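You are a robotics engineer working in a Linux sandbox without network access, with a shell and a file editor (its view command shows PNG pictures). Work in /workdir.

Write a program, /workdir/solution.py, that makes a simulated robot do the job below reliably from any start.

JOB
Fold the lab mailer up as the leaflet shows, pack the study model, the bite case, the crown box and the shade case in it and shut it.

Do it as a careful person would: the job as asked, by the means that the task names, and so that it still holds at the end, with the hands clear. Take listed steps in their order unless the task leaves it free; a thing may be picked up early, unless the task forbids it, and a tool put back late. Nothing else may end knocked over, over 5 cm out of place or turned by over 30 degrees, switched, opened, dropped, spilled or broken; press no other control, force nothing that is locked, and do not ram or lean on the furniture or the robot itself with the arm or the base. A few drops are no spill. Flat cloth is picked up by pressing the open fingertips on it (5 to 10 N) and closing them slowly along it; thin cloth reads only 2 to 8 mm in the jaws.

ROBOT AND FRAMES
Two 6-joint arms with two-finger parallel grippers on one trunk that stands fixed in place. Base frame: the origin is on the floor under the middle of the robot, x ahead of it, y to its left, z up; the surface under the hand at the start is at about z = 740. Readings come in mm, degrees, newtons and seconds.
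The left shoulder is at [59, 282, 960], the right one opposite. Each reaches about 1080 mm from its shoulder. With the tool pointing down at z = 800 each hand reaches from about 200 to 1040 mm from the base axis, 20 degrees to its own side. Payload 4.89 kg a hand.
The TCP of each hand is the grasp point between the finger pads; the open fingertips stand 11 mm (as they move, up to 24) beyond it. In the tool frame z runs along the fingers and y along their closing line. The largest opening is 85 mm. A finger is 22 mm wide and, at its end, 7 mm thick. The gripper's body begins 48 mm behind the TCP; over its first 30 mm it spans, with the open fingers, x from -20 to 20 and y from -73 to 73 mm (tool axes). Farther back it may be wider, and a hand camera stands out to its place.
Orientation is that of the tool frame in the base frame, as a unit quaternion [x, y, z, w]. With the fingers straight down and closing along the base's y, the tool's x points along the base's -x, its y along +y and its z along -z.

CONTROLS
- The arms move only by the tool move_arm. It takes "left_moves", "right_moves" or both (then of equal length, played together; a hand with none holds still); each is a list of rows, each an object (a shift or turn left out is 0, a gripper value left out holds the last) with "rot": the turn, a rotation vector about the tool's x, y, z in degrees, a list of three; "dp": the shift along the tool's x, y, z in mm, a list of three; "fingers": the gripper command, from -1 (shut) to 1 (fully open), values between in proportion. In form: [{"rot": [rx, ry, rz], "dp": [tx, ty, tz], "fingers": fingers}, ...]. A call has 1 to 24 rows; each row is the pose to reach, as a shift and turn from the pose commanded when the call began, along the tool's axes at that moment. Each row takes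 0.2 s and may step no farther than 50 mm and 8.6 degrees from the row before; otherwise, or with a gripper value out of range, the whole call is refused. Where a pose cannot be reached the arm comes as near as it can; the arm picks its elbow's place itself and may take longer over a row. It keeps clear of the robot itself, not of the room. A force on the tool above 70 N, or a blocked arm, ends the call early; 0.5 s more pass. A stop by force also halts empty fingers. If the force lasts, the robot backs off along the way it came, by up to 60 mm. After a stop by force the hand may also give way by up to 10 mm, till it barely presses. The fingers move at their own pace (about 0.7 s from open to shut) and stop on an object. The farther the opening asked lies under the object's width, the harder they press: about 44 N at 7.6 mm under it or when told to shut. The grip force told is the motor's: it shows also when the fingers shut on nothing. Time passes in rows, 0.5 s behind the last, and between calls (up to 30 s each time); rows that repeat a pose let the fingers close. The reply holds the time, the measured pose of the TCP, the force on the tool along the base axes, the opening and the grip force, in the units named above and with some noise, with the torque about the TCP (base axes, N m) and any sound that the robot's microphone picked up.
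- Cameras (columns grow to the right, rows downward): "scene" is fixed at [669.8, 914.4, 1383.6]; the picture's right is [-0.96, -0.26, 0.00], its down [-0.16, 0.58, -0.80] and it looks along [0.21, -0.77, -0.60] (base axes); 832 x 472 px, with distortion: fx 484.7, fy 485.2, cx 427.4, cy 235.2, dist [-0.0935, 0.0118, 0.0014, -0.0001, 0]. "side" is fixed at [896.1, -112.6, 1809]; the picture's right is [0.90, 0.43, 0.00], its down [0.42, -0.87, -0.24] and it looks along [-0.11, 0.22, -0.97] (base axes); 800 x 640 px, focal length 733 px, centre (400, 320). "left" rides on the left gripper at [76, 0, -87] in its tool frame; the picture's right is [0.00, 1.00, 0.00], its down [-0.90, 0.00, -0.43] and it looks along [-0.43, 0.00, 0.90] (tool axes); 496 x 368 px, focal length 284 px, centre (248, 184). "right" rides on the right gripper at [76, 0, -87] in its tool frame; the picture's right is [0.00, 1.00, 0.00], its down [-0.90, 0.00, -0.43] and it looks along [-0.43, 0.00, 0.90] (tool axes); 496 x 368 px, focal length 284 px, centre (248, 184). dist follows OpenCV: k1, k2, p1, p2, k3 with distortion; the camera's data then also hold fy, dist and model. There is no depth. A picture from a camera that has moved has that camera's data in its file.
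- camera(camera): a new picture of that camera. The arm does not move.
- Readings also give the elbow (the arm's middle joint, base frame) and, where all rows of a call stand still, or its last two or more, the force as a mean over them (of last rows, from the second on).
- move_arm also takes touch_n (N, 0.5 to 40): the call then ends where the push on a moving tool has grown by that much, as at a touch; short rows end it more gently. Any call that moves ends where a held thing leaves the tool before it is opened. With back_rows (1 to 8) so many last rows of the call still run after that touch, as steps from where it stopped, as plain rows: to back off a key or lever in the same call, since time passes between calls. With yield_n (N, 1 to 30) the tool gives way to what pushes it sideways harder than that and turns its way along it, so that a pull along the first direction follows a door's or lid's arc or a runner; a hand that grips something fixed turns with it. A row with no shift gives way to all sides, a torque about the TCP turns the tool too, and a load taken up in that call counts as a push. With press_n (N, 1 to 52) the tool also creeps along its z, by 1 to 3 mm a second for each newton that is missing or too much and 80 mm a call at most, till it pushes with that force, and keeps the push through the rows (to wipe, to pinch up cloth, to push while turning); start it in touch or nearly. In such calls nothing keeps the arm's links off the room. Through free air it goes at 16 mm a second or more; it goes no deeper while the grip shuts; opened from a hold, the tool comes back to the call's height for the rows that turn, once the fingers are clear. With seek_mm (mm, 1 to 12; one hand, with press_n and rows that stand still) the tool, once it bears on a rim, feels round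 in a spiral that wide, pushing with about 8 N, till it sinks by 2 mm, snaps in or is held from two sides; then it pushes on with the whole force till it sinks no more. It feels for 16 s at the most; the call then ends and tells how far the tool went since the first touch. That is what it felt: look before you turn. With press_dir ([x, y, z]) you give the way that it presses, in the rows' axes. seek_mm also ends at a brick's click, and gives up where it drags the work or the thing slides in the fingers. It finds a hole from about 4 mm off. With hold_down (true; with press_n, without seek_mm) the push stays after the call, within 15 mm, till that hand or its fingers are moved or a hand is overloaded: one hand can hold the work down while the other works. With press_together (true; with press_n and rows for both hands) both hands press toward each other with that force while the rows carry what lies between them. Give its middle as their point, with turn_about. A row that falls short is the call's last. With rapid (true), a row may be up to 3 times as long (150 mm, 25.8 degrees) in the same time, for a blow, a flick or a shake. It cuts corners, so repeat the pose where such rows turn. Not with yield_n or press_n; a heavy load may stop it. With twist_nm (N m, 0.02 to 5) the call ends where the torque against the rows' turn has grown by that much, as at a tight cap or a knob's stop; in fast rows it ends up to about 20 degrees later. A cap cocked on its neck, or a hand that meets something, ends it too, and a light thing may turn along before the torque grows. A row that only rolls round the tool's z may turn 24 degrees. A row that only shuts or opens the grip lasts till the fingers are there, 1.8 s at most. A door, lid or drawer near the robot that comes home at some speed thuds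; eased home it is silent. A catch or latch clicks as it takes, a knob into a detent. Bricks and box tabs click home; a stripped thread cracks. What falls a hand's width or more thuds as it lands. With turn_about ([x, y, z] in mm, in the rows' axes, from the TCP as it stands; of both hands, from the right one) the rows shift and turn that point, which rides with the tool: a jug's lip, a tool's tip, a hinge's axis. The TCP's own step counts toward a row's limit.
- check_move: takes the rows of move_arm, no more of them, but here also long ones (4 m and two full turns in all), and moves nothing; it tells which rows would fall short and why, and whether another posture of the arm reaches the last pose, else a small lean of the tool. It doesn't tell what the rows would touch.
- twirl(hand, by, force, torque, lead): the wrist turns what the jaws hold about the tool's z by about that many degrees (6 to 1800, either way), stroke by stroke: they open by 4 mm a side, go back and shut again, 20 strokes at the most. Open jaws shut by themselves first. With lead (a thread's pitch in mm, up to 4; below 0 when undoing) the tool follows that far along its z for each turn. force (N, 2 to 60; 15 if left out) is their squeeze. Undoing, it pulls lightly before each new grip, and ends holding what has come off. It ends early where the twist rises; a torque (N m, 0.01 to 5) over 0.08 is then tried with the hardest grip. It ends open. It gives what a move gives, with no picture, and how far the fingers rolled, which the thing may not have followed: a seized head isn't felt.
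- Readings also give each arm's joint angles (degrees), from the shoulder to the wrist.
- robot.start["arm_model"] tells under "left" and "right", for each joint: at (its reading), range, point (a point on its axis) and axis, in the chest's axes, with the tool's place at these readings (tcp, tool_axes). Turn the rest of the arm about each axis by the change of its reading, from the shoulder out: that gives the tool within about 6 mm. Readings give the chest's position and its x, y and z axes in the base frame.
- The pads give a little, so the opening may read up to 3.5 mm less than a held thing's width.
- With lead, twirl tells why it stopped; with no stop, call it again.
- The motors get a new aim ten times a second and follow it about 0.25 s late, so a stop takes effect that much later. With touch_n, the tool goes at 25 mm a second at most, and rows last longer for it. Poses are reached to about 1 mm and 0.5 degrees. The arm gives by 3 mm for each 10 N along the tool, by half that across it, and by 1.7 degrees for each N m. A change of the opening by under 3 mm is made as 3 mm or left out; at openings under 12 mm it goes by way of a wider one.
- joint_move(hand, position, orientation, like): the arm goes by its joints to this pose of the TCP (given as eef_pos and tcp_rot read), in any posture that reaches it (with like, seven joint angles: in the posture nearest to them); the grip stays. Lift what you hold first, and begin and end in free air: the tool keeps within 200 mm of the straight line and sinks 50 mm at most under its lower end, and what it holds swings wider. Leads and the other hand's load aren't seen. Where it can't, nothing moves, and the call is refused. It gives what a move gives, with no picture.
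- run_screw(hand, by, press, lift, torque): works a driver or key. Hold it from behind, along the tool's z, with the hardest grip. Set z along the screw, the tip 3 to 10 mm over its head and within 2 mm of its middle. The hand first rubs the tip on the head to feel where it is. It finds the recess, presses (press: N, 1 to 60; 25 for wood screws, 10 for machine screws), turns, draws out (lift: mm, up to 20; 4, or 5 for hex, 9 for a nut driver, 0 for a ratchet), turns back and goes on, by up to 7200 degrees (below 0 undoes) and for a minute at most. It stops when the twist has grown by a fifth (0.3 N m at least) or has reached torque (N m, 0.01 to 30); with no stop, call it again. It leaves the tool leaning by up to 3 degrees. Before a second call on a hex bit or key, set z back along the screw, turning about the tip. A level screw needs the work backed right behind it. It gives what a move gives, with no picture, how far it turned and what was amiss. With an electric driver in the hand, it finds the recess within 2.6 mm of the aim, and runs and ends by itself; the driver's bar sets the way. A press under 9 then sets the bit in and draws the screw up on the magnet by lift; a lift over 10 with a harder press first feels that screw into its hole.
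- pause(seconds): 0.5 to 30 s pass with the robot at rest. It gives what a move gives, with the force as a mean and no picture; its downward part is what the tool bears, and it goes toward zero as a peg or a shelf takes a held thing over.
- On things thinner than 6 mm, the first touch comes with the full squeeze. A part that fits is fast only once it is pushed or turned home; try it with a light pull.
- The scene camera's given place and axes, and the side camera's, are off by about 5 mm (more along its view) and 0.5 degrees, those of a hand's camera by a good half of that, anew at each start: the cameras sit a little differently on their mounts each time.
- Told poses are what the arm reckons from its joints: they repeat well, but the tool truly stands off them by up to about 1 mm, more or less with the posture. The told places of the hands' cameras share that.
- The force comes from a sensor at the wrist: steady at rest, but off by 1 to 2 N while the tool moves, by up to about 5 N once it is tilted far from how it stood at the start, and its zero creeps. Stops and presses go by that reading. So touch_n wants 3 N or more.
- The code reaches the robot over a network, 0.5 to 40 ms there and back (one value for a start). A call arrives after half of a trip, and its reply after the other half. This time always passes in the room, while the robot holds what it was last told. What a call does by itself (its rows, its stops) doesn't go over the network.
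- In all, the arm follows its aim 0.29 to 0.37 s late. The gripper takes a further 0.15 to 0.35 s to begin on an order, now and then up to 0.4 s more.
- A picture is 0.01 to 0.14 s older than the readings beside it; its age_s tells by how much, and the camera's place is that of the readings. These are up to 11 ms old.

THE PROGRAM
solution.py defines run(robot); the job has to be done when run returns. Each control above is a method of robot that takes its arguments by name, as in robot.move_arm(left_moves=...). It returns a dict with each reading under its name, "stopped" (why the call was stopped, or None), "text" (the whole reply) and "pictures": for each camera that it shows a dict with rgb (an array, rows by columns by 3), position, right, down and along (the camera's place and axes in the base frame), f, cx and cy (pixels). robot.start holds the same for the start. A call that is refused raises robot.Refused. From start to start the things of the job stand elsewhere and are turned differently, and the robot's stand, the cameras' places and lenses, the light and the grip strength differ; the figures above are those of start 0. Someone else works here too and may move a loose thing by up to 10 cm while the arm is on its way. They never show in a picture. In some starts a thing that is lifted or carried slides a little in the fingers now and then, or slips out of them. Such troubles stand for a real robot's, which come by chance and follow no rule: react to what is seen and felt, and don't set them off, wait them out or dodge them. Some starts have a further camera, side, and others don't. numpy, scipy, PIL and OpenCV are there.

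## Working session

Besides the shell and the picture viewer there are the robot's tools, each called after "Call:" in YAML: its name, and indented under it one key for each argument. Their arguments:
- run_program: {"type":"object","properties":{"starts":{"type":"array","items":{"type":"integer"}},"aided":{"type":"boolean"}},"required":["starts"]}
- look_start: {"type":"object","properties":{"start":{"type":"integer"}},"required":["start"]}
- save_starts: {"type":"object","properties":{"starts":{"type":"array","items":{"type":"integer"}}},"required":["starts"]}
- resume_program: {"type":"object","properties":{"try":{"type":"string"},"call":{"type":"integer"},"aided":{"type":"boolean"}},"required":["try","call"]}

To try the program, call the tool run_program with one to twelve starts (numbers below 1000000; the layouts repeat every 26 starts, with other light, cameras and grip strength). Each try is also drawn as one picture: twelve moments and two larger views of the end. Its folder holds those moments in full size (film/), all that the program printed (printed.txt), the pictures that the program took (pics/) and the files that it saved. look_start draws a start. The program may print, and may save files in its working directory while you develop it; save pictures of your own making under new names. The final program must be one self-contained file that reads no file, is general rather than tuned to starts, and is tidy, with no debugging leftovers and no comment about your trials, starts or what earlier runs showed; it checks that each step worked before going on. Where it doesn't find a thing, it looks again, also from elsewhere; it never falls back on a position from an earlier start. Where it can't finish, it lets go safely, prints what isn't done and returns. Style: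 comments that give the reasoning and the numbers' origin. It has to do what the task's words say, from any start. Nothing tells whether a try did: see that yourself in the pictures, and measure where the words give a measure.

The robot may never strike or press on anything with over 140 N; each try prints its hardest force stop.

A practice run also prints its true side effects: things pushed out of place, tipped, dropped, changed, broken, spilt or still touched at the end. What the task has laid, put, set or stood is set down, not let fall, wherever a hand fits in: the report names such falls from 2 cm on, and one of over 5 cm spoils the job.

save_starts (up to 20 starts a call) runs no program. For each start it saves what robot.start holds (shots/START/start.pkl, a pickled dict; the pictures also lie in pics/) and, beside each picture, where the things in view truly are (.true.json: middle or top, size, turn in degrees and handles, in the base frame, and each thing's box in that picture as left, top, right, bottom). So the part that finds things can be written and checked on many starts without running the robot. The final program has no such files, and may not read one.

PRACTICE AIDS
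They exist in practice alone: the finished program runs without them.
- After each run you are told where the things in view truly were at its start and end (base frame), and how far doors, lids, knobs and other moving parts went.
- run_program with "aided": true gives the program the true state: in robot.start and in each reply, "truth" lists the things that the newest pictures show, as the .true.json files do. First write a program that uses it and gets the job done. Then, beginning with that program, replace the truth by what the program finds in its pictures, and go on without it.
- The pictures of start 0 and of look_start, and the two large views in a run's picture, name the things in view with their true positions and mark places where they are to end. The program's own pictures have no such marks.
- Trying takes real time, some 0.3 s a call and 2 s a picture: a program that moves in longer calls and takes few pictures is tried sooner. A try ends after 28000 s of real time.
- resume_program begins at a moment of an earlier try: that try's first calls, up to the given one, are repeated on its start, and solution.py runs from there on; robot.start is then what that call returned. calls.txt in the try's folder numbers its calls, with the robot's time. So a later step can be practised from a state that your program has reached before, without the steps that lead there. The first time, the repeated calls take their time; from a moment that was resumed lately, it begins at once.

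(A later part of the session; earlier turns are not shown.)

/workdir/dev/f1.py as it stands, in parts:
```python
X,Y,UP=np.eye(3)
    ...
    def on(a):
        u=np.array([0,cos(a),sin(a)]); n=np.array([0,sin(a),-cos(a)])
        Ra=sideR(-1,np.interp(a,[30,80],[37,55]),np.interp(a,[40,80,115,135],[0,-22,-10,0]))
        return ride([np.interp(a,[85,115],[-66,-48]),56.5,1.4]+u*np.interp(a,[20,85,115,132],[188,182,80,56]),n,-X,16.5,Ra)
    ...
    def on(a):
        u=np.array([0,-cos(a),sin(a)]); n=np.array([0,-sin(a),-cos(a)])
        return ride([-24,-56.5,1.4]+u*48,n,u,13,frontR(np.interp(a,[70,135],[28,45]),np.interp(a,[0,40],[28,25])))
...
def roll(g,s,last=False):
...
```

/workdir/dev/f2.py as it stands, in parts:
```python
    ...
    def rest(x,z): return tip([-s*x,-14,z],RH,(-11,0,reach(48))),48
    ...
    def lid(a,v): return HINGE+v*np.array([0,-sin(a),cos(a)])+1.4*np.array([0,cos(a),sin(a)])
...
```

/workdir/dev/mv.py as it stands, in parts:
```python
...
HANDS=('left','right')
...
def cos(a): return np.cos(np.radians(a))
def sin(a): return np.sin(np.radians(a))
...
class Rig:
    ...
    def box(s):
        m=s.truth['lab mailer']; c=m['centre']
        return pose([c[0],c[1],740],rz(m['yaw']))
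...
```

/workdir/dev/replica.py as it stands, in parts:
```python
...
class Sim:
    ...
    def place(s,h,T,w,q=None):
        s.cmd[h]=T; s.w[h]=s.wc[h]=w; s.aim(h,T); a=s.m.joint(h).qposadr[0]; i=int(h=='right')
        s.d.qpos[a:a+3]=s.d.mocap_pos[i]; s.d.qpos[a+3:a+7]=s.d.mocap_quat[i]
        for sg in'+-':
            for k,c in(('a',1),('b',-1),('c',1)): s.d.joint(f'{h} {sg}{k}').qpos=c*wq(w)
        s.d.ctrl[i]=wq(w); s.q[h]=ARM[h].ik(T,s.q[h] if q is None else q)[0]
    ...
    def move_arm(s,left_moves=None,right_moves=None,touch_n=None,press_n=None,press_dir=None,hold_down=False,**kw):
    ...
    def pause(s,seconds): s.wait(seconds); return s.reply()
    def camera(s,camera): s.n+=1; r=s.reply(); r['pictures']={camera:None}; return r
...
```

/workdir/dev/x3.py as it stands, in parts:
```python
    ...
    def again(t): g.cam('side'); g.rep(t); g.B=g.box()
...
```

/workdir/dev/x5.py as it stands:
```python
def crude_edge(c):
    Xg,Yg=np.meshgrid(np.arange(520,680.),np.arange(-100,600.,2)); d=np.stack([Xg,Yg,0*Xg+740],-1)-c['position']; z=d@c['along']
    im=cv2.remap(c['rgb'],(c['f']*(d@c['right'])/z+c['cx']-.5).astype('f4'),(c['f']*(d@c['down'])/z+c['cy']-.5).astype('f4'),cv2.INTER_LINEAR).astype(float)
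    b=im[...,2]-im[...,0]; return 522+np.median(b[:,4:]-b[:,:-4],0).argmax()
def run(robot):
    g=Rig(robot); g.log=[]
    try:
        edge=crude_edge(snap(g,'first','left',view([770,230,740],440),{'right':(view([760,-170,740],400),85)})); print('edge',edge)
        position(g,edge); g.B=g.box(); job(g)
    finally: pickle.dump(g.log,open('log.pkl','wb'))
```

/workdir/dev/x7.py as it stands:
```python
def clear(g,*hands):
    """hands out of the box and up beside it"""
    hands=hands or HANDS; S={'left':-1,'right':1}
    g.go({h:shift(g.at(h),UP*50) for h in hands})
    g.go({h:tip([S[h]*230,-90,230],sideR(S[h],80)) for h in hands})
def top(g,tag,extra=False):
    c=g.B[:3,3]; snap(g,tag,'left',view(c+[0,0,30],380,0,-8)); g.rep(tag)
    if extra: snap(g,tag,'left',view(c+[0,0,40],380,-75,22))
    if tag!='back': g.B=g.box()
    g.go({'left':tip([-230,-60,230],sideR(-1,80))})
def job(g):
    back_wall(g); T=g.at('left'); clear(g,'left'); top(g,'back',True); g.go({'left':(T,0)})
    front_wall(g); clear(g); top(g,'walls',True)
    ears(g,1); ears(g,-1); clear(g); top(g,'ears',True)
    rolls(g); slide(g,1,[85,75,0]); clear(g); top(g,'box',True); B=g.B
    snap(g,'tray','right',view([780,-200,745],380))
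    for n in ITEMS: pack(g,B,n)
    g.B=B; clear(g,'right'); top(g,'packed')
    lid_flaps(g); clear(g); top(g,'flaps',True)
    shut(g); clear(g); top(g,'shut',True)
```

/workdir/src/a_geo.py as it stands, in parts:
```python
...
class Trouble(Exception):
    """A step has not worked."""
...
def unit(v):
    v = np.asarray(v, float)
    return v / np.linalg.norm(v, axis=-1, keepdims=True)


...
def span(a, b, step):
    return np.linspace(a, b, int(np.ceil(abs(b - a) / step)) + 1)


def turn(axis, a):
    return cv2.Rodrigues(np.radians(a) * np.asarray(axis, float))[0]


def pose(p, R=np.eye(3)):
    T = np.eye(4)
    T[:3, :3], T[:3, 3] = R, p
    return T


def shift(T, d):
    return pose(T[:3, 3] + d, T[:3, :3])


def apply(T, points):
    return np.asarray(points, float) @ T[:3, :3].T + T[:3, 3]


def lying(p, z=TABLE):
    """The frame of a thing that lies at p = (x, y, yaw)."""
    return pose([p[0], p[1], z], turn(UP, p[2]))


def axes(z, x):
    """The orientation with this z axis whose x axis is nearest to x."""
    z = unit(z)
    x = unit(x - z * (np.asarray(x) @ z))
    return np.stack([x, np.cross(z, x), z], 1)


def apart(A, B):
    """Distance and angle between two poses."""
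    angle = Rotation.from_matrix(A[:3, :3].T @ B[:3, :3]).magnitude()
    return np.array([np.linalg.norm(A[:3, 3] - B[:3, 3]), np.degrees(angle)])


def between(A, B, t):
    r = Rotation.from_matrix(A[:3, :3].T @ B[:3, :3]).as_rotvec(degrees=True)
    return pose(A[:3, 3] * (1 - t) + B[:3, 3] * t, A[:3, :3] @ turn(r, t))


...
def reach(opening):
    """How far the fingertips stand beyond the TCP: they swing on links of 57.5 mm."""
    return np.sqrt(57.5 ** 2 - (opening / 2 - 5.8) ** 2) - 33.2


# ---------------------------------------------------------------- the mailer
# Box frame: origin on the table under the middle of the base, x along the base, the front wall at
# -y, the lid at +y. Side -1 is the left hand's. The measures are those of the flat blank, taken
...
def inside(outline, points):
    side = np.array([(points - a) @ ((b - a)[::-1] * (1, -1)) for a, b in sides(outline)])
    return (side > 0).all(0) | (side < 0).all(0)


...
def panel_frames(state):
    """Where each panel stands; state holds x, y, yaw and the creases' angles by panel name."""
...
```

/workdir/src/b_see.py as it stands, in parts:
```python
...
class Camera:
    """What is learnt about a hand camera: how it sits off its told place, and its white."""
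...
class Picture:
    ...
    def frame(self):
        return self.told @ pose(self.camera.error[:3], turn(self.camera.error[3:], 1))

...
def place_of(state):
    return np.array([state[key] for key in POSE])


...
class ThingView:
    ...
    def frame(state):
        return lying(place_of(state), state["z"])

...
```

View /workdir/v/a.png

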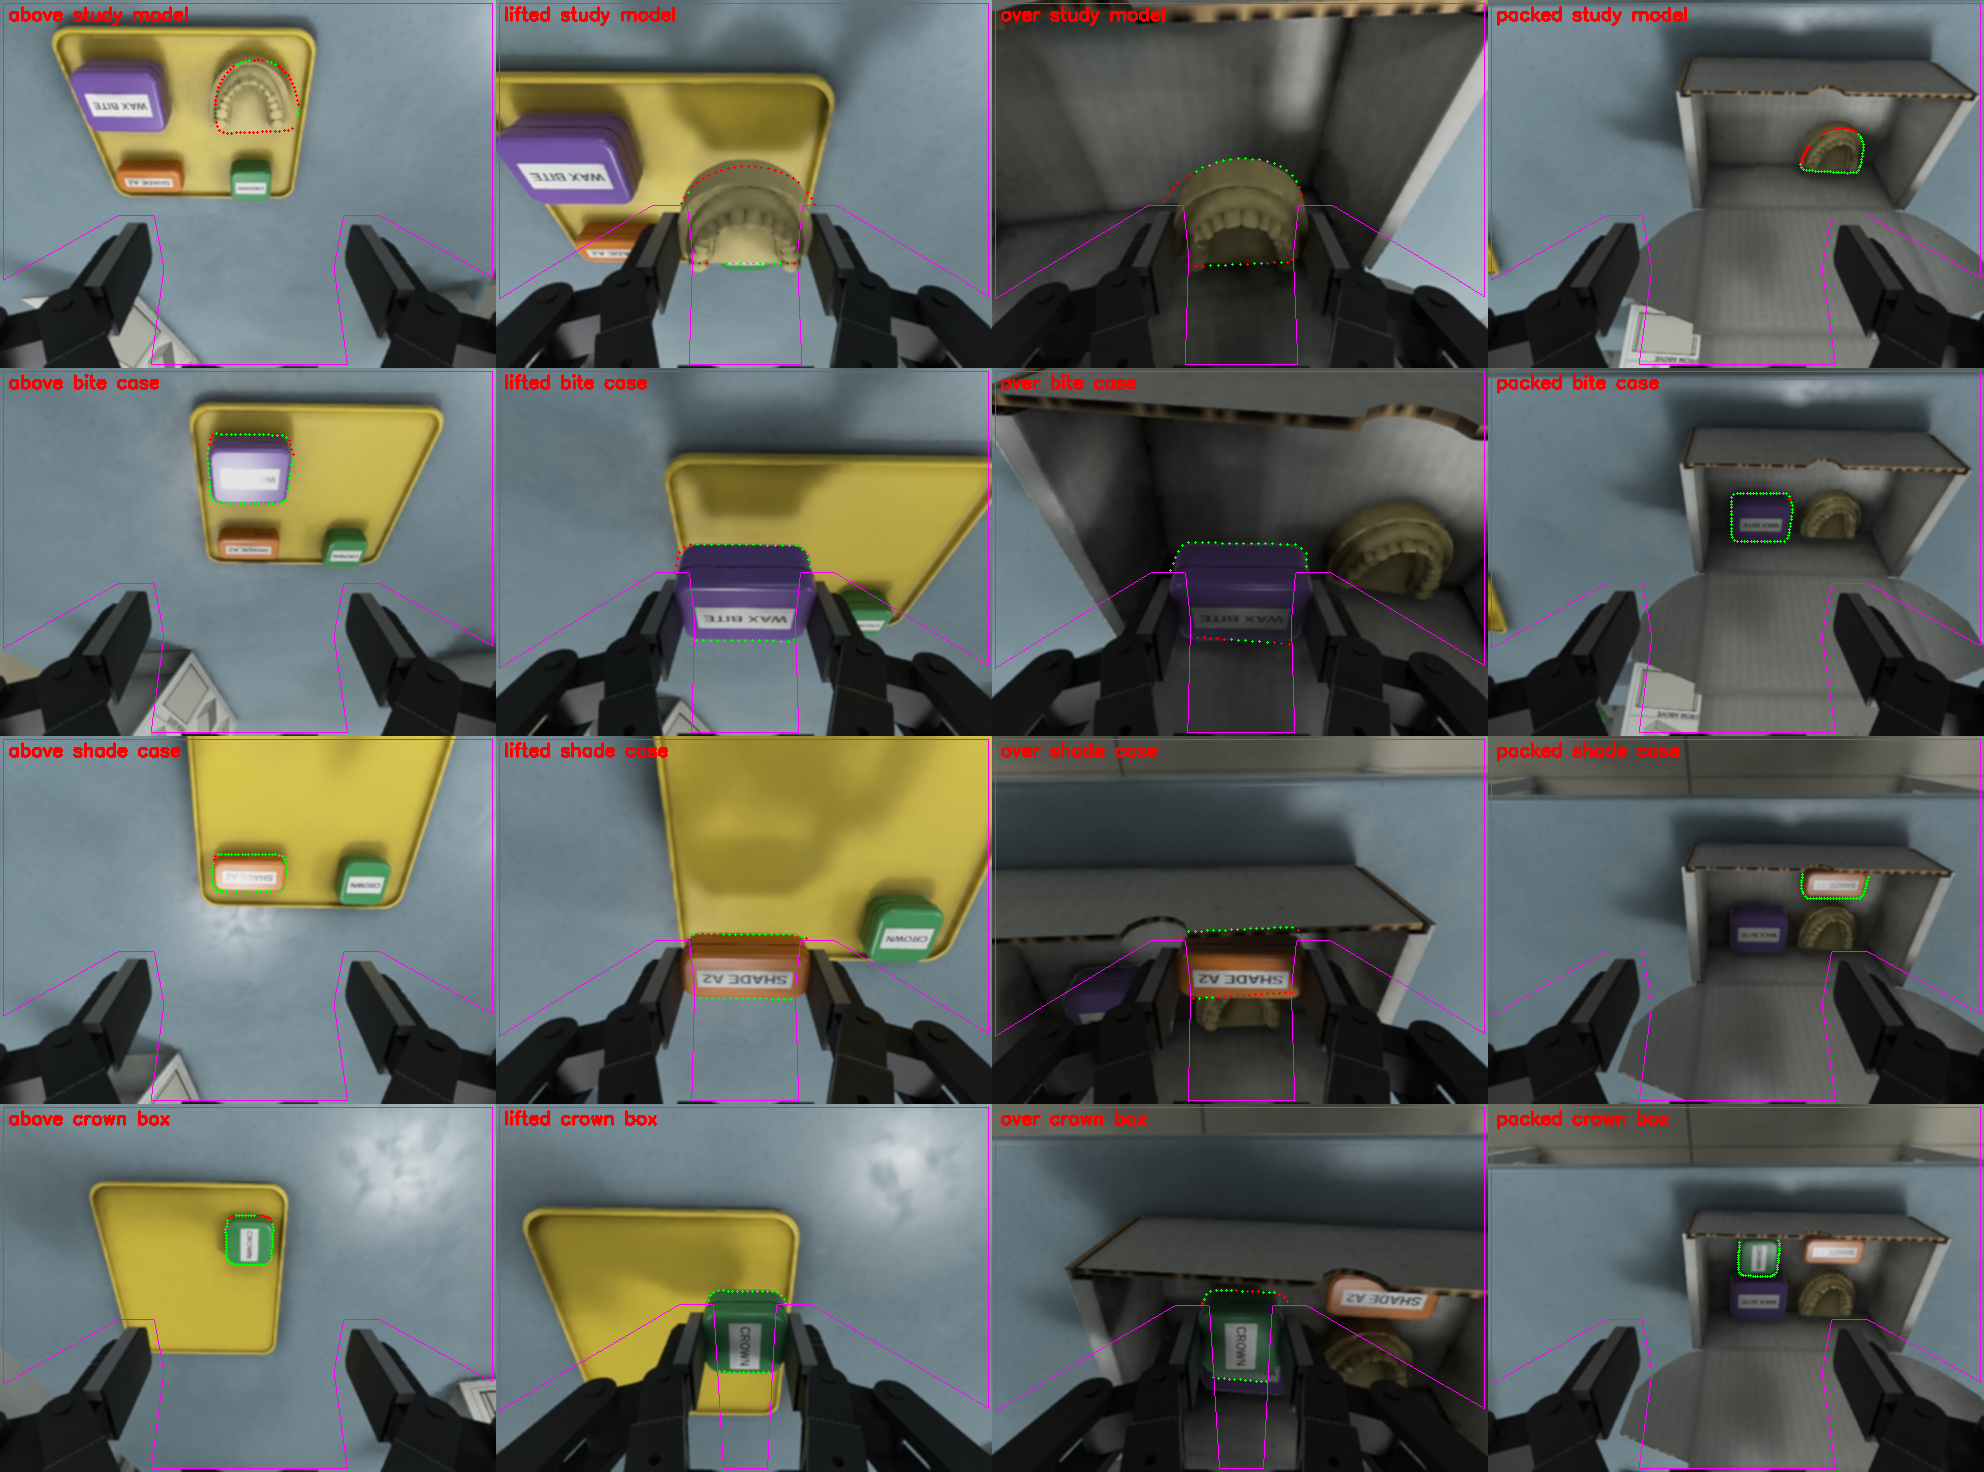

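```bash
cd /workdir && cat > src/c_rig.py <<'E'


# -------------------------------------------------------------------- moving

DOWN = axes(-UP, -X)
# The upright axes of the arms' first joints, as x + iy.
SHOULDERS = {"left": 60 + 420j, "right": 60 - 420j}


def tip(p, R, point=(0, 0, reach(0))):
    """The tool pose that puts a point of the tool (the shut fingertips, unless told) at p."""
    return pose(np.asarray(p, float) - R @ point, R)


def spread(p, R, opening):
    """The waypoint at which the open fingertips stand on either side of p."""
    return tip(p, R, (0, 0, reach(opening))), opening


def viewpoint(target, distance, yaw=0, pitch=0, off_axis=17):
    """The tool pose from which the camera sees the target off_axis from the fingers' direction.

    17 degrees is the middle of the part of the picture that the fingers leave free.
    """
    R = turn(UP, yaw) @ turn(-Y, pitch) @ DOWN
    return tip(target, R, (76 - distance * sin(off_axis), 0, distance * cos(off_axis) - 87))


def within_reach(hand, T):
    """T, drawn toward the shoulder as far as the arm's length demands."""
    wrist = apply(T, (0, 0, -250))
    out = complex(*wrist[:2]) - SHOULDERS[hand]
    excess = abs(out) - np.interp(wrist[2], [1020, 1150, 1250, 1350], [905, 885, 858, 812])
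    back = -out / abs(out) * max(0, excess)
    return shift(T, (back.real, back.imag, 0))


class Rig:
    """The two arms. Poses are given in self.frame; a waypoint is a pose, an opening, or a pair of both."""

    def __init__(self, robot):
        self.robot, self.reading = robot, robot.start
        self.frame = np.eye(4)
        self.aim = {hand: self.measured(hand) for hand in HANDS}
        self.opening = {hand: self.width(hand) for hand in HANDS}
        self.cameras = {hand: Camera() for hand in HANDS}
        self.pressing = set()
        self.clicks = 0

    def measured(self, hand):
        return pose(self.reading[hand + "_eef_pos"], Rotation.from_quat(self.reading[hand + "_tcp_rot"]).as_matrix())

    def width(self, hand):
        return self.reading[hand + "_grip_width"]

    def holds(self, hand):
        return self.reading[hand + "_grasp_force"] > 8 and self.width(hand) > 1.5

    def at(self, hand):
        return np.linalg.inv(self.frame) @ self.aim[hand]

    def rows(self, hand, path):
        """A path as rows of move_arm. An opening is sent only once, as each new order may reopen the jaws."""
        start, rows = np.linalg.inv(self.aim[hand]), []
        for T, opening in path:
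            step = start @ T
            rows.append({"dp": step[:3, 3].tolist(),
                         "rot": Rotation.from_matrix(step[:3, :3]).as_rotvec(degrees=True).tolist()})
            if abs(opening - self.opening[hand]) > 0.01:
                rows[-1]["fingers"] = float(np.clip(opening / 42.5 - 1, -1, 1))
            self.aim[hand], self.opening[hand] = T, opening
        return rows

    def play(self, paths, **options):
        """Runs paths of (pose in the base frame, opening), one pair a row. Tells whether a touch ended them."""
        while all(paths.values()):
            moves = {hand + "_moves": self.rows(hand, path[:24]) for hand, path in paths.items()}
            self.reading = self.robot.move_arm(**moves, **options)
            text, why, done = self.reading["text"], self.reading["stopped"] or "", 24
            self.clicks += len(re.findall(r"heard:.*click", text))
            if why or "out of reach" in text or "press_n" in options:
                self.aim.update({hand: self.measured(hand) for hand in paths})
            if "out of reach" in text:
                raise Trouble("a pose is out of the arm's reach")
            if "as much as was asked" in why:
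                return True
            if "left the tool" in why:
                # Card leaves the jaws by design, and a lost thing shows in the grip force afterward.
                # The arm runs two rows behind; the rest goes on from there, with its openings sent anew.
                done = max(1, int(re.search(r"row (\d+)", why)[1]) - 2)
                self.opening.update({hand: -1 for hand, path in paths.items() if path[done:]})
            elif why:
                raise Trouble(f"the arm {why}")
            paths = {hand: path[done:] for hand, path in paths.items()}
        return False

    def go(self, ways, step=40, hold=0, **options):
        """Takes each hand through its waypoints, by at most step mm and 8 degrees a row; hold rows follow at rest."""
        for hand in self.pressing & set(ways):
            # Under a press the arm has given by up to 15 mm, so its aim lies that much lower than it stands.
            self.pressing.remove(hand)
            self.play({hand: [(shift(self.aim[hand], z * UP), self.opening[hand]) for z in (6, 12, 18, 22, 22, 22)]})
            self.aim[hand] = self.measured(hand)
        ways = {hand: way if isinstance(way, list) else [way] for hand, way in ways.items()}
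        paths, last = {hand: [] for hand in ways}, {hand: (self.aim[hand], self.opening[hand]) for hand in ways}
        for k in range(max(map(len, ways.values()))):
            ahead = {hand: self.complete(way[min(k, len(way) - 1)], *last[hand]) for hand, way in ways.items()}
            n = int(max(max(apart(last[hand][0], ahead[hand][0]) / (step, 8)) for hand in ways) - 1e-6) + 1
            for hand, (T, opening) in ahead.items():
                paths[hand] += [(between(last[hand][0], T, (i + 1) / n), opening) for i in range(n)]
            last = ahead
        return self.play({hand: path + [last[hand]] * hold for hand, path in paths.items()}, **options)

    def complete(self, waypoint, T, opening):
        if isinstance(waypoint, tuple):
            return self.frame @ waypoint[0], waypoint[1]
        return (T, waypoint) if np.isscalar(waypoint) else (self.frame @ waypoint, opening)

    def feel(self, ways, step=5):
        """Goes slowly where nothing should be in the way, and stops if something is."""
        if self.go(ways, step, touch_n=8):
            raise Trouble("a finger met something on its way down")

    def press(self, hand, force, stay=True):
        """Presses straight down; with stay, until that hand is moved again."""
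        if stay:
            self.pressing.add(hand)
        self.play({hand: [(self.aim[hand], self.opening[hand])] * 4}, press_n=force, hold_down=stay,
                  press_dir=(-UP @ self.aim[hand][:3, :3]).tolist())

    def wait(self, seconds):
        self.reading = self.robot.pause(seconds=seconds)

    def picture(self, hand):
        shot = self.robot.camera(camera=hand)["pictures"][hand]
        return Picture(shot, self.cameras[hand], self.measured(hand), self.width(hand))

    def look(self, hand, T):
        """A picture with open fingers from a pose in the base frame."""
        self.go({hand: (np.linalg.inv(self.frame) @ within_reach(hand, T), 85)}, hold=2)
        self.aim[hand] = self.measured(hand)
        return self.picture(hand)
E
cat > src/d_slide.py <<'E'


# ------------------------------------------------- bringing the blank to the edge
# Nothing gets under flat card on a bare top, so the blank is folded where it hangs over the table's
# front edge. A finger that presses on it slips, as the table grips it just as well; so two shut
# fingertips stand on the table in opposite nooks of its outline and carry it between them.

# Where a fingertip, 13 by 22 mm at the card's height, touches both rims of a nook.
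NOOKS = {"front": (147.7 + 7, -58.2 - 11), "back": (147.7 + 7, 58.2 + 11), "tuck": (82.8 + 6.5, 227 + 11)}
# Pairs of (nook, side) for the left and the right hand.
CAGES = [(("front", s), (other, -s))[::k] for other in ("back", "tuck") for s in SIDE for k in (1, -1)]
# This pair only pushes toward the robot, but it stays on the table to the last and squares the blank up.
PUSHER = (("back", -1), ("back", 1))


def nook(name, s, play=0):
    x, y = NOOKS[name]
    return np.array([s * (x + play), y + np.sign(y) * play, 0])


def placed(places, points):
    """Points of the blank (n x 2) when it lies at the places (... x 3), as x + iy."""
    return places[..., :1] + 1j * places[..., 1:2] + np.exp(1j * np.radians(places[..., 2:])) * (points[:, :2] @ (1, 1j))


def plan_route(start, goal, edge, tray):
    """A way for the blank in up to three legs, as a list of (places, cage)."""
    rim = RIM_PLACE[RIM_CREASE < 0][::7]
    tips = np.array([nook(*corner, 3) for cage in CAGES for corner in cage])
    shoulders = np.array(list(SHOULDERS.values()))

    def over(excess):
        return np.maximum(excess, 0)

    def off_tray(z):
        z = (z - complex(*tray[:2])) * np.exp(-1j * np.radians(tray[2]))
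        return np.maximum(abs(z.real) - tray[3], abs(z.imag) - tray[4])

    def rate(routes):
        """Each route's cost, and its best cage for each leg."""
        places = routes[:, :-1, None] + np.diff(routes, axis=1)[:, :, None] * np.linspace(0, 1, 9)[:, None]
        card = placed(places, rim)
        way = abs(np.diff(card, axis=2))
        # The blank goes a short way, keeps off the tray and the back of the table, where other
        # things stand, and has its weight (58 mm behind the base's middle) well on the top.
        cost = 0.1 * way.sum(2).max(-1).sum(1) + 20 * over(margin - off_tray(card).min((1, 2, 3)))
        cost += 0.1 * (way * over(card.real[:, :, 1:] - edge - 400)).sum((1, 2)).max(-1)
        cost += 20 * over(edge + 45 - placed(places, 58 * Y[None]).real.min((1, 2, 3)))
        cost += 2 * over(edge - 100 - card.real.min((1, 2, 3)))
        # The fingertips stay within reach, off the tray and clear of the other arm, and one that
        # has left the top doesn't run back against its edge.
        finger = placed(places, tips).reshape(*places.shape[:3], -1, 2)
        arm, other = finger - shoulders, finger[..., ::-1] - shoulders
        gap = abs(other - np.clip((other / arm).real, 0, 1) * arm)
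        bad = over(abs(arm) - 890) + over(210 - gap) + over(35 - off_tray(finger)) + over(finger.real - edge - 390)
        back = over(np.diff(finger.real, axis=2)) * (finger.real[:, :, :-1] < edge + 18)
        leg = 10 * (bad.max(2) + back.sum(2)).sum(-1)
        change = 60 * (1 - np.eye(len(CAGES)))
        total = leg[:, 0, :, None, None] + leg[:, 1, None, :, None] + leg[:, 2, None, None] + change[..., None] + change
        choice = np.unravel_index(total.reshape(len(routes), -1).argmin(1), total.shape[1:])
        return cost + total.min((1, 2, 3)), np.transpose(choice)

    # The two places on the way are found by a random search that narrows round the best routes.
    margin = min(25, off_tray(placed(start, rim)).min())
    random, best = np.random.default_rng(0), np.linspace(start, goal, 4)[None]
    for i in range(30):
        trials = best[random.integers(len(best), size=250)]
        trials[:, 1:3] += random.normal(size=(250, 2, 3)) * (70, 70, 35) * 0.88 ** i
        routes = np.concatenate([best, trials])
        cost, cages = rate(routes)
        best = routes[np.argsort(cost)[:20]]
    cages = cages[cost.argmin()]
    cuts = [0, *np.flatnonzero(np.diff(cages)) + 1, 3]
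    return [(best[0, i:j + 1], CAGES[cages[i]]) for i, j in zip(cuts, cuts[1:])]


def carry_blank(rig, places, cage, is_there):
    """Takes the blank through the places, if is_there() confirms it with the fingers over the nooks."""
    rig.frame = np.eye(4)
    middle = lying((places[0] + places[-1]) / 2)
    # Each camera faces its own shoulder, so that the wrists keep within their range.
    turns = [axes(-UP, Y * np.sign(apply(np.linalg.inv(middle), (SHOULDERS[hand].real, SHOULDERS[hand].imag, 0))[1]
                                   - nook(*corner)[1])) for hand, corner in zip(HANDS, cage)]

    def both(*steps):
        return {hand: [(lying(place) @ tip(nook(*corner, play) + z * UP, R), 0) for place, play, z in steps]
                for hand, corner, R in zip(HANDS, cage, turns)}

    # A fingertip that floats rides up on the card; aimed 1.5 mm into the table it bears on it with 3 N.
    low, play = -1.5, 0 if cage == PUSHER else 1
    rig.go(both((places[0], 9, 70)), hold=2)
    if not is_there():
        return
    rig.go(both((places[0], 9, 12)))
    rig.go(both((places[0], 9, low)), step=4, hold=2)
    rig.go(both((places[0], play, low)), step=4)
    for a, b in zip(places, places[1:]):
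        rig.go(both(*[(p, play, low) for p in np.linspace(a, b, int(abs(b - a)[2] / 3) + 2)[1:]]), step=10)
    rig.go(both((places[-1], play, low), (places[-1], play + 4, 0), (places[-1], play + 4, 60)), step=20)


def drag_box(rig, box, goal):
    """Pinches the front wall, beside its notch, and slides the box to another place."""
    grip = panel_frames(box)[list(PANELS).index("front wall")] @ tip((45, -96, 0), axes(Y, X))
    moved = lying(goal) @ np.linalg.inv(lying(place_of(box))) @ grip
    rig.frame = np.eye(4)
    rig.go({"right": [(shift(grip, 90 * UP), 36), shift(grip, 25 * UP)]})
    rig.feel({"right": grip})
    rig.go({"right": 0}, hold=2)
    if rig.holds("right"):
        rig.go({"right": moved}, step=12, hold=1)
    rig.go({"right": 36}, hold=1)
    rig.go({"right": shift(rig.at("right"), 50 * UP)})
E
cat > src/e_fold.py <<'E'


# ------------------------------------------------------------------- folding
# All of this is in the box frame. A crease springs back to 0.6 of the angle it was held at for a
# while (0.53 after a brief fold), so each panel is taken far past the place where it is to stand.

# Corners of the shut fingers, seen from their tips: 22 by 9 mm at the end, with a thicker backing
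# from 6.5 mm on and the links from 38 mm on.
FINGERS = np.array([(i * x, j * y, -back) for back in range(46) for i in (1, -1) for j in (1, -1)
                    for x, y in ((11, 4.4), (7.5, np.interp(back, [0, 6.5, 8.5], [4.4, 10, 12])), (17, 13))
                    if x < 17 or back >= 38])


def hands(s):
    """The hand on side s, and the other."""
    return SIDE[s], SIDE[-s]


def from_side(s, pitch, lean=0):
    """Fingers that come from side s and point down by pitch; lean swings the wrist to the front."""
    return turn(X, lean) @ axes([-s * cos(pitch), 0, -sin(pitch)], -Y)


def from_front(pitch, yaw):
    """Fingers that come from the front and the right, with the camera hanging below the table's edge."""
    return turn(UP, yaw) @ axes([0, cos(pitch), -sin(pitch)], -UP)


def from_above(s, lean=0, tilt=0):
    """Fingers that point down and close along y; the wrist leans to the front and tilts to side s."""
    return turn(X, lean) @ axes([-s * sin(tilt), 0, -cos(tilt)], s * X)


def swing(a, flat, toward):
    """For a panel turned by a from the direction flat toward another: the way along it, and its outer normal."""
    return cos(a) * flat + sin(a) * toward, sin(a) * flat - cos(a) * toward


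def ride(point, normal, outward, depth, R):
    """The shut fingers' pose when they just touch a panel's face with their tips over a point of it.

    The panel ends depth beyond that point in the direction outward, so only that much of them counts.
    """
    corners = FINGERS @ R.T
    corners = corners[corners @ outward <= depth]
    return tip(point + normal * (HALF_CARD - (corners @ normal).min()), R)


def standing(x, y, z, R):
    """The shut fingers' pose with their tips over (x, y) and their lowest corner at z."""
    return tip([x, y, z - (FINGERS @ R[2]).min()], R)


def hold_base(rig, hand, x, y, R):
    """Holds the base down with 35 N, of which friction makes more than any crease's push."""
    T = standing(x, y, 5.5, R)
    rig.go({hand: [(shift(T, (114 - T[2, 3]) * UP), 0), shift(T, 15 * UP), T]})
    rig.press(hand, 35)


def fold_back_wall(rig, edge):
    """The right hand tips the blank over the table's edge (at y = edge), so that the left gets under the lid."""
    def seesaw(a):
        return tip([25, edge - 85 * cos(a), 3 - 85 * sin(a)], from_front(29, 22), (11, 0, 24))

    def behind(a):
        # The finger starts far out, where the lever is long, and comes in to the wall itself for the over-fold.
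        along, normal = swing(a, Y, UP)
        point = [np.interp(a, [85, 115], [-66, -48]), 56.5, HALF_CARD] + along * np.interp(a, [20, 85, 115, 132], [188, 182, 80, 56])
        R = from_side(-1, np.interp(a, [30, 80], [37, 55]), np.interp(a, [40, 80, 115, 135], [0, -22, -10, 0]))
        return ride(point, normal, -X, 16.5, R)

    under = tip([-66, 244, 7], from_side(-1, 37))
    rig.go({"left": [(shift(under, [-45, 0, 70]), 0), shift(under, -45 * X)],
            "right": [(shift(seesaw(0), 60 * UP), 0), shift(seesaw(0), 4 * UP)]})
    rig.go({"right": [seesaw(a) for a in span(0, 12, 2)]}, hold=2)
    rig.go({"left": under}, step=15)
    rig.go({"right": [seesaw(a) for a in span(12, -6, 3)]})
    # The holder lies low and rolled to one side, to let the wall and the lid pass over it.
    holder = standing(-40, -1, 5.5, from_front(29, 22) @ turn(UP, 30))
    rig.go({"right": [shift(holder, [0, -30, 30]), shift(holder, 12 * UP), holder]}, step=20)
    rig.press("right", 35)
    rig.go({"left": [behind(a) for a in [*span(14, 70, 6), *span(75, 146, 5)]]}, hold=2)
    rig.wait(15)
    rig.go({"left": [behind(a) for a in span(146, 70, 10)] + [shift(behind(70), -60 * X)]})


def fold_front_wall(rig):
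    def behind(a):
        along, normal = swing(a, -Y, UP)
        R = from_front(np.interp(a, [70, 135], [28, 45]), np.interp(a, [0, 40], [28, 25]))
        return ride([-24, -56.5, HALF_CARD] + 48 * along, normal, along, 13, R)

    before = shift(behind(-5), [18, -26, 0])
    rig.go({"left": (tip([-126, -80, 170], from_side(-1, 55)), 0), "right": (shift(before, 70 * UP), 0)})
    hold_base(rig, "left", 14, 12, from_side(-1, 44))
    rig.go({"right": shift(before, 25 * UP)})
    rig.feel({"right": before})
    rig.go({"right": [behind(a) for a in span(-5, 149, 7)]}, hold=2)
    rig.wait(15)
    rig.go({"right": [behind(a) for a in span(149, 70, 12)] + [shift(behind(70), [0, -30, 40])]})


def fold_ear(rig, s, t):
    """Folds the ear on side s of the back (t = 1) or front (t = -1) wall right over, against the wall's inside."""
    upward, outside = swing(85, t * Y, UP)

    def behind(a):
        along, normal = swing(a, s * X, -outside)
        r = np.interp(a, [60, 90, 130], [42, 38, 42])
        lean = np.interp(a, [0, 90, 170], [-15, 12, 26] if t > 0 else [15, 0, -24])
        R = from_side(s, np.interp(a, [40, 100, 170], [47, 56, 72]), lean)
        T = ride([s * 95, t * 56.5, HALF_CARD] + r * along + 13 * upward, normal, along, 53.5 - r, R)
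        return shift(T, UP * max(0, standing(0, 0, 7, R)[2, 3] - T[2, 3]))

    hand, start = SIDE[s], shift(behind(0), t * 26 * Y)
    rig.go({hand: [shift(start, [s * 45, 0, 45]), shift(start, [s * 28, 0, 8]), start]})
    rig.go({hand: [behind(a) for a in [*span(0, 90, 9), *span(98, 168 if t > 0 else 163, 8)]]}, hold=3)
    rig.wait(2)
    rig.go({hand: [behind(a) for a in span(160, 70, 14)] + [shift(behind(70), [s * 40, 0, 50])]})


def fold_ears(rig, s):
    near, far = hands(s)
    rig.go({near: (tip([s * 190, -60, 130], from_side(s, 55)), 0), far: (tip([-s * 60, -20, 110], from_side(-s, 88, 10)), 0)})
    hold_base(rig, far, -s * 35, 5, from_side(-s, 82, 10))
    fold_ear(rig, s, 1)
    fold_ear(rig, s, -1)


def raise_walls(rig, s, start):
    """Folding the ears lets the walls sag, and the side wall only rolls over ears that stand nearly
    square. Open fingertips in the dip between the two ears' rims press both walls upright again."""
    def on_ears(a, height, slack):
        along, normal = swing(a, Y, UP)
        _, y, z = [0, 56.5, HALF_CARD] + 48.3 * along - 44 * normal
        return spread([s * 99, 0, z + height], from_above(s, 5, 12), 2 * y - 3 + slack)

    hand = SIDE[s]
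    rig.go({hand: [shift(rig.at(hand), 40 * UP), on_ears(start, 40, 4), on_ears(start, 6, 4)]})
    rig.go({hand: on_ears(start, -2, 4)}, step=4, hold=1)
    rig.go({hand: [on_ears(a, np.interp(a, [70, 90], [-2, -3]), np.interp(a, [70, 90], [4, -2])) for a in span(start, 90, 2)]}, hold=3)
    rig.go({hand: on_ears(90, 50, 0)})


def roll_side(rig, s, box):
    """Stands a side wall up, rolls its inner half over the ears and presses it down until its tabs click."""
    near, far = hands(s)

    def under(a):
        # The finger starts at the front, where the flap hangs over the table's edge.
        along, normal = swing(a, s * X, UP)
        r = np.interp(a, [25, 90], [114, 106])
        R = turn(UP, np.interp(a, [5, 40], [-s * 12, 0])) @ from_side(s, np.interp(a, [20, 90], [35, 25]), np.interp(a, [30, 90], [0, 9]))
        return ride([s * 98.3, np.interp(a, [15, 70], [-44, 0]), HALF_CARD] + r * along, normal, along, 127 - r, R)

    def one_jaw(which, point, pitch, opening):
        """The waypoint with the tip of the inner (which = 1) or outer (-1) finger at (x, z) = point."""
        return tip([s * point[0], 0, point[1]], from_side(s, pitch, 9), (0, which * s * opening / 2, reach(opening))), opening

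    def over(b):
        along, normal = swing(b, UP, -X)
        return one_jaw(1, ([98.3, 0, 62.4] + 45 * along + 3 * normal)[::2], np.interp(b, [0, 60], [25, 48]), 52)

    def astride(z, opening, t=1):
        """The outer finger stays behind the outer wall. At t = 1 the hand leans so far that its palm meets the roll's top."""
        return spread([s * (100.5 - max(opening, 11) / 2), 42 * t, z], from_side(s, 90, 9 + 30 * t), opening)

    rig.go({near: (tip([s * 190, -60, 130], from_side(s, 55)), 0), far: (tip([-s * 60, 0, 110], from_side(-s, 88, 14)), 0)})
    # The holder stands between the working hand's room and the far side's ears, or its roll.
    is_first = box[f"{SIDE[-s]} outer wall"] < 45
    hold_base(rig, far, -s * (37 if is_first else 33), 20, from_side(-s, 83, 14))
    if is_first:
        raise_walls(rig, s, min(70, box["back wall"] - 2, box["front wall"] - 2))
    beside = shift(under(-4), s * 35 * X)
    rig.go({near: [(shift(beside, 90 * UP), 0), shift(beside, 25 * UP)]})
    rig.feel({near: [beside, under(-4)]})
    rig.go({near: [under(a) for a in span(-4, 94, 6)]})
    # The jaws open without letting the wall go: the inner finger then bends the flap in, while the
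    # outer one comes down behind the outer wall.
    rig.go({near: [one_jaw(1, (100, 107.4), 25, opening) for opening in span(4, 52, 8)]}, hold=2)
    rig.go({near: [over(b) for b in span(0, 60, 7)]})
    rig.go({near: [one_jaw(-1, (100.5, 48), pitch, 52) for pitch in span(50, 90, 6)]})
    rig.go({near: [one_jaw(-1, (100.5, 48 - 18 * t), 90, 52 - 16 * t) for t in span(0, 1, 0.25)]}, step=6)
    rig.go({near: [astride(30 - 11 * t, 36 - 8 * t, t) for t in span(0, 1, 0.2)]})
    clicks = rig.clicks
    for _ in range(3):
        rig.go({near: [astride(19 + 12 * t, 28 - 26 * t) for t in np.linspace(0, 1, 7)]}, hold=3)
        rig.go({near: astride(17, 6)}, step=6)
        rig.press(near, 42, stay=False)
        rig.go({near: astride(25, 6)}, step=6)
        if rig.clicks > clicks:
            break
        rig.go({near: astride(19, 28)}, hold=2)
    # A roll that has not caught would jam in half-open jaws.
    rig.go({near: 60}, hold=1)
    rig.go({near: shift(rig.at(near), 70 * UP)})
    return rig.clicks > clicks


LID_CREASE, LID = np.array([0, 56.5, 62.3]), 109.6


def on_lid(a, along):
    """A point on the outside of the lid when it has shut by a."""
    way, normal = swing(a, UP, -Y)
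    return LID_CREASE + along * way + HALF_CARD * normal


def on_tuck(a, t, along):
    """A point on the outside of the tuck flap, which is bent by t."""
    way, normal = swing(a + t, UP, -Y)
    return LID_CREASE + LID * swing(a, UP, -Y)[0] + along * way + HALF_CARD * normal


def fold_wing(rig, s):
    """Sweeps a wing in with the back finger of the open jaws and pinches it flat on the lid. Returns the way out."""
    def front_jaw(x, y, opening):
        return spread([s * x, y + opening / 2, 128], from_above(s, 0, 76), opening)

    def behind(a):
        r = np.interp(a, [60, 120], [38, 42])
        return front_jaw(87 + r * cos(a) + HALF_CARD * sin(a), 56.5 - r * sin(a) + np.interp(a, [0, 50, 90, 120], [13.4, 6, 2, -1]), 54)

    hand = SIDE[s]
    rig.go({hand: [front_jaw(200, -30, 54), front_jaw(200, 85, 54), front_jaw(125, 85, 54)]})
    rig.go({hand: [behind(a) for a in span(-5, 124, 8)]})
    rig.go({hand: [front_jaw(62, 22 + 31 * t, 54 - 48 * t) for t in span(0, 1, 0.2)] + [0]}, hold=3)
    return [front_jaw(x, 22, 62) for x in (62, 120, 180)]


def fold_lid_flaps(rig, box):
    """Wings and tuck flap. One hand always pinches the lid, since the box is too light to stand a push up there."""
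    R = from_above(-1)

    def behind(t):
        return spread(on_tuck(0, t, 40) + [20, -25, 0], R, 50)

    y = 56.5 - 28 * sin(box["tuck flap"])
    rig.go({"left": [spread([-130, 0, 270], R, 70), spread([20, y, 270], R, 70)],
            "right": spread([200, -40, 170], from_above(1, 0, 50), 54)})
    rig.go({"left": [tip([20, y, 185], R), tip([20, 56.5, 160], R)]})
    rig.go({"left": 0}, hold=2)
    if not rig.holds("left"):
        raise Trouble("the lid is not between the fingers")
    right_out = fold_wing(rig, 1)
    rig.go({"left": 50}, hold=1)
    rig.go({"left": spread([20, 56.5, 212], R, 50)})
    rig.go({"left": [behind(t) for t in span(0, 108, 9)]}, hold=2)
    rig.go({"left": [behind(t) for t in span(108, 48, 20)]
            + [spread([20, -10, 260], R, 50), spread([-200, -30, 240], from_above(-1, 0, 40), 54)]})
    left_out = fold_wing(rig, -1)
    rig.wait(2)
    rig.go({"left": 62, "right": 62}, hold=2)
    rig.go({"left": left_out, "right": right_out})


def shut_lid(rig):
    """The right hand holds the box down by its side wall. The left bends the lid's crease once, then
    spans lid and tuck flap, squeezes the flap in behind the front wall and presses the lid home."""
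    def on_roll(x, z):
        return tip([x, -14, z], axes([-cos(19), 0, -sin(19)], UP), (-11, 0, reach(48))), 48

    def push(a):
        along, normal = swing(a, UP, -Y)
        return ride(LID_CREASE + 92 * along, normal, along, 19, from_above(-1))

    def span_both(a, t, on_flap, on_top, slack=0):
        """Front finger on the flap and back finger on the lid, each that far from the crease between them."""
        back = on_lid(a, LID - on_top)
        across = back - on_tuck(a, t, on_flap)
        opening = np.linalg.norm(across) + slack
        return spread(back - unit(across) * opening / 2, from_above(-1, np.degrees(np.arctan2(across[2], across[1]))), opening)

    def back_jaw(a):
        R = from_above(-1, np.interp(a, [68, 86], [18, 6]))
        return spread(on_lid(a, np.interp(a, [68, 86], [70, 80])) - 31 * R[:, 1] * np.sign(R[1, 1]), R, 62)

    rig.go({"right": [spread([175, 10, 150], from_side(1, 25), 48), on_roll(150, 110), on_roll(95.5, 85), on_roll(95.5, 67)],
            "left": [spread([-180, 20, 260], from_above(-1, 0, 30), 0), spread([0, 90, 240], from_above(-1), 0)]})
    rig.press("right", 25)
    rig.go({"left": [push(a) for a in span(-10, 62, 6)]}, hold=2)
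    rig.go({"left": [push(a) for a in span(62, 26, 12)] + [spread([0, 0, 190], from_above(-1), 64)]})
    # The flap must be bent before the lid passes 55 degrees, or its end lands on the front wall.
    # It lags 12 degrees behind the fingertips, which are aimed further by as much.
    squeeze = [span_both(38 + 15 * k, 60 + 63 * k, 40, 16 + 20 * k) for k in span(0, 1, 0.1)]
    rig.go({"left": [(shift(squeeze[0][0], 25 * UP), squeeze[0][1]), squeeze[0]]}, step=12)
    rig.go({"left": squeeze}, hold=2)
    rig.go({"left": [span_both(a, 123, np.interp(a, [55, 68], [40, 28]), np.interp(a, [55, 65], [36, 40]))
                     for a in span(53, 68, 2)]}, hold=1)
    rig.go({"left": span_both(68, 123, 28, 40, 22)}, hold=1)
    rig.go({"left": [back_jaw(a) for a in span(70, 87, 3)]}, hold=1)
    rig.press("left", 12, stay=False)
    rig.wait(10)
    rig.go({"left": shift(rig.at("left"), 40 * UP)}, step=6)
    rig.go({"right": shift(rig.at("right"), [60, 0, 60]), "left": shift(rig.at("left"), [-100, 0, 100])})
E
grep -h "STOP" runs/03[3-9]*/printed.txt runs/040*/printed.txt | cut -c1-260 | sort | uniq | head -20; grep -h "TEXT" runs/03[3-9]*/printed.txt runs/040*/printed.txt | cut -c1-200 | sed 's/TEXT [0-9]*//' | sort | uniq -c | sort -rn | head
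```

```text
  STOP 108 stopped in row 18 (left hand): the force on the tool passed its limit at 89 N (the readings are from after the stop); the commanded pose is now the measured one
  STOP 108 stopped in row 18 (left hand): the force on the tool passed its limit at 93 N (the readings are from after the stop); the commanded pose is now the measured one
  STOP 116 stopped in row 18 (left hand): the force on the tool passed its limit at 106 N (the readings are from after the stop); the commanded pose is now the measured one
  STOP 3 stopped in row 13 (left hand): the held thing left the tool; the commanded pose is now the measured one
      3     heard: click, click
      1     stops so far: 1, the hardest at 93 N
      1     stops so far: 1, the hardest at 89 N
      1     stops so far: 1, the hardest at 106 N
```

```bash
cd /workdir && for d in runs/036* runs/039* runs/040*; do echo $d $(stat -c '%y' $d/printed.txt | cut -c12-19) $(tail -1 $d/calls.txt); done; stat -c '%y %n' solution.py dev/x5.py dev/x7.py; ls runs/040_start3 | head -20; nproc; free -g | head -2
```

```text
runs/036_start17 03:02:37 29 51.7 s camera
runs/036_start21 03:04:18 38 81.6 s camera
runs/036_start24 03:02:49 29 52.6 s camera
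runs/036_start6 03:04:01 37 79.6 s camera
runs/039_start23 03:27:09 220 483.9 s camera
runs/040_start12 03:54:21 116 285.8 s move_arm
runs/040_start20 03:53:32 108 264.5 s move_arm
runs/040_start3 03:53:14 108 262.1 s move_arm
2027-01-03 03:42:37.714511557 +0000 solution.py
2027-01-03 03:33:52.250080755 +0000 dev/x5.py
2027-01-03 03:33:52.244450397 +0000 dev/x7.py
calls.txt
film
film.png
log.pkl
pics
printed.txt
solution.py
2
               total        used        free      shared  buff/cache   available
Mem:               3           0           3           0           0           3
```

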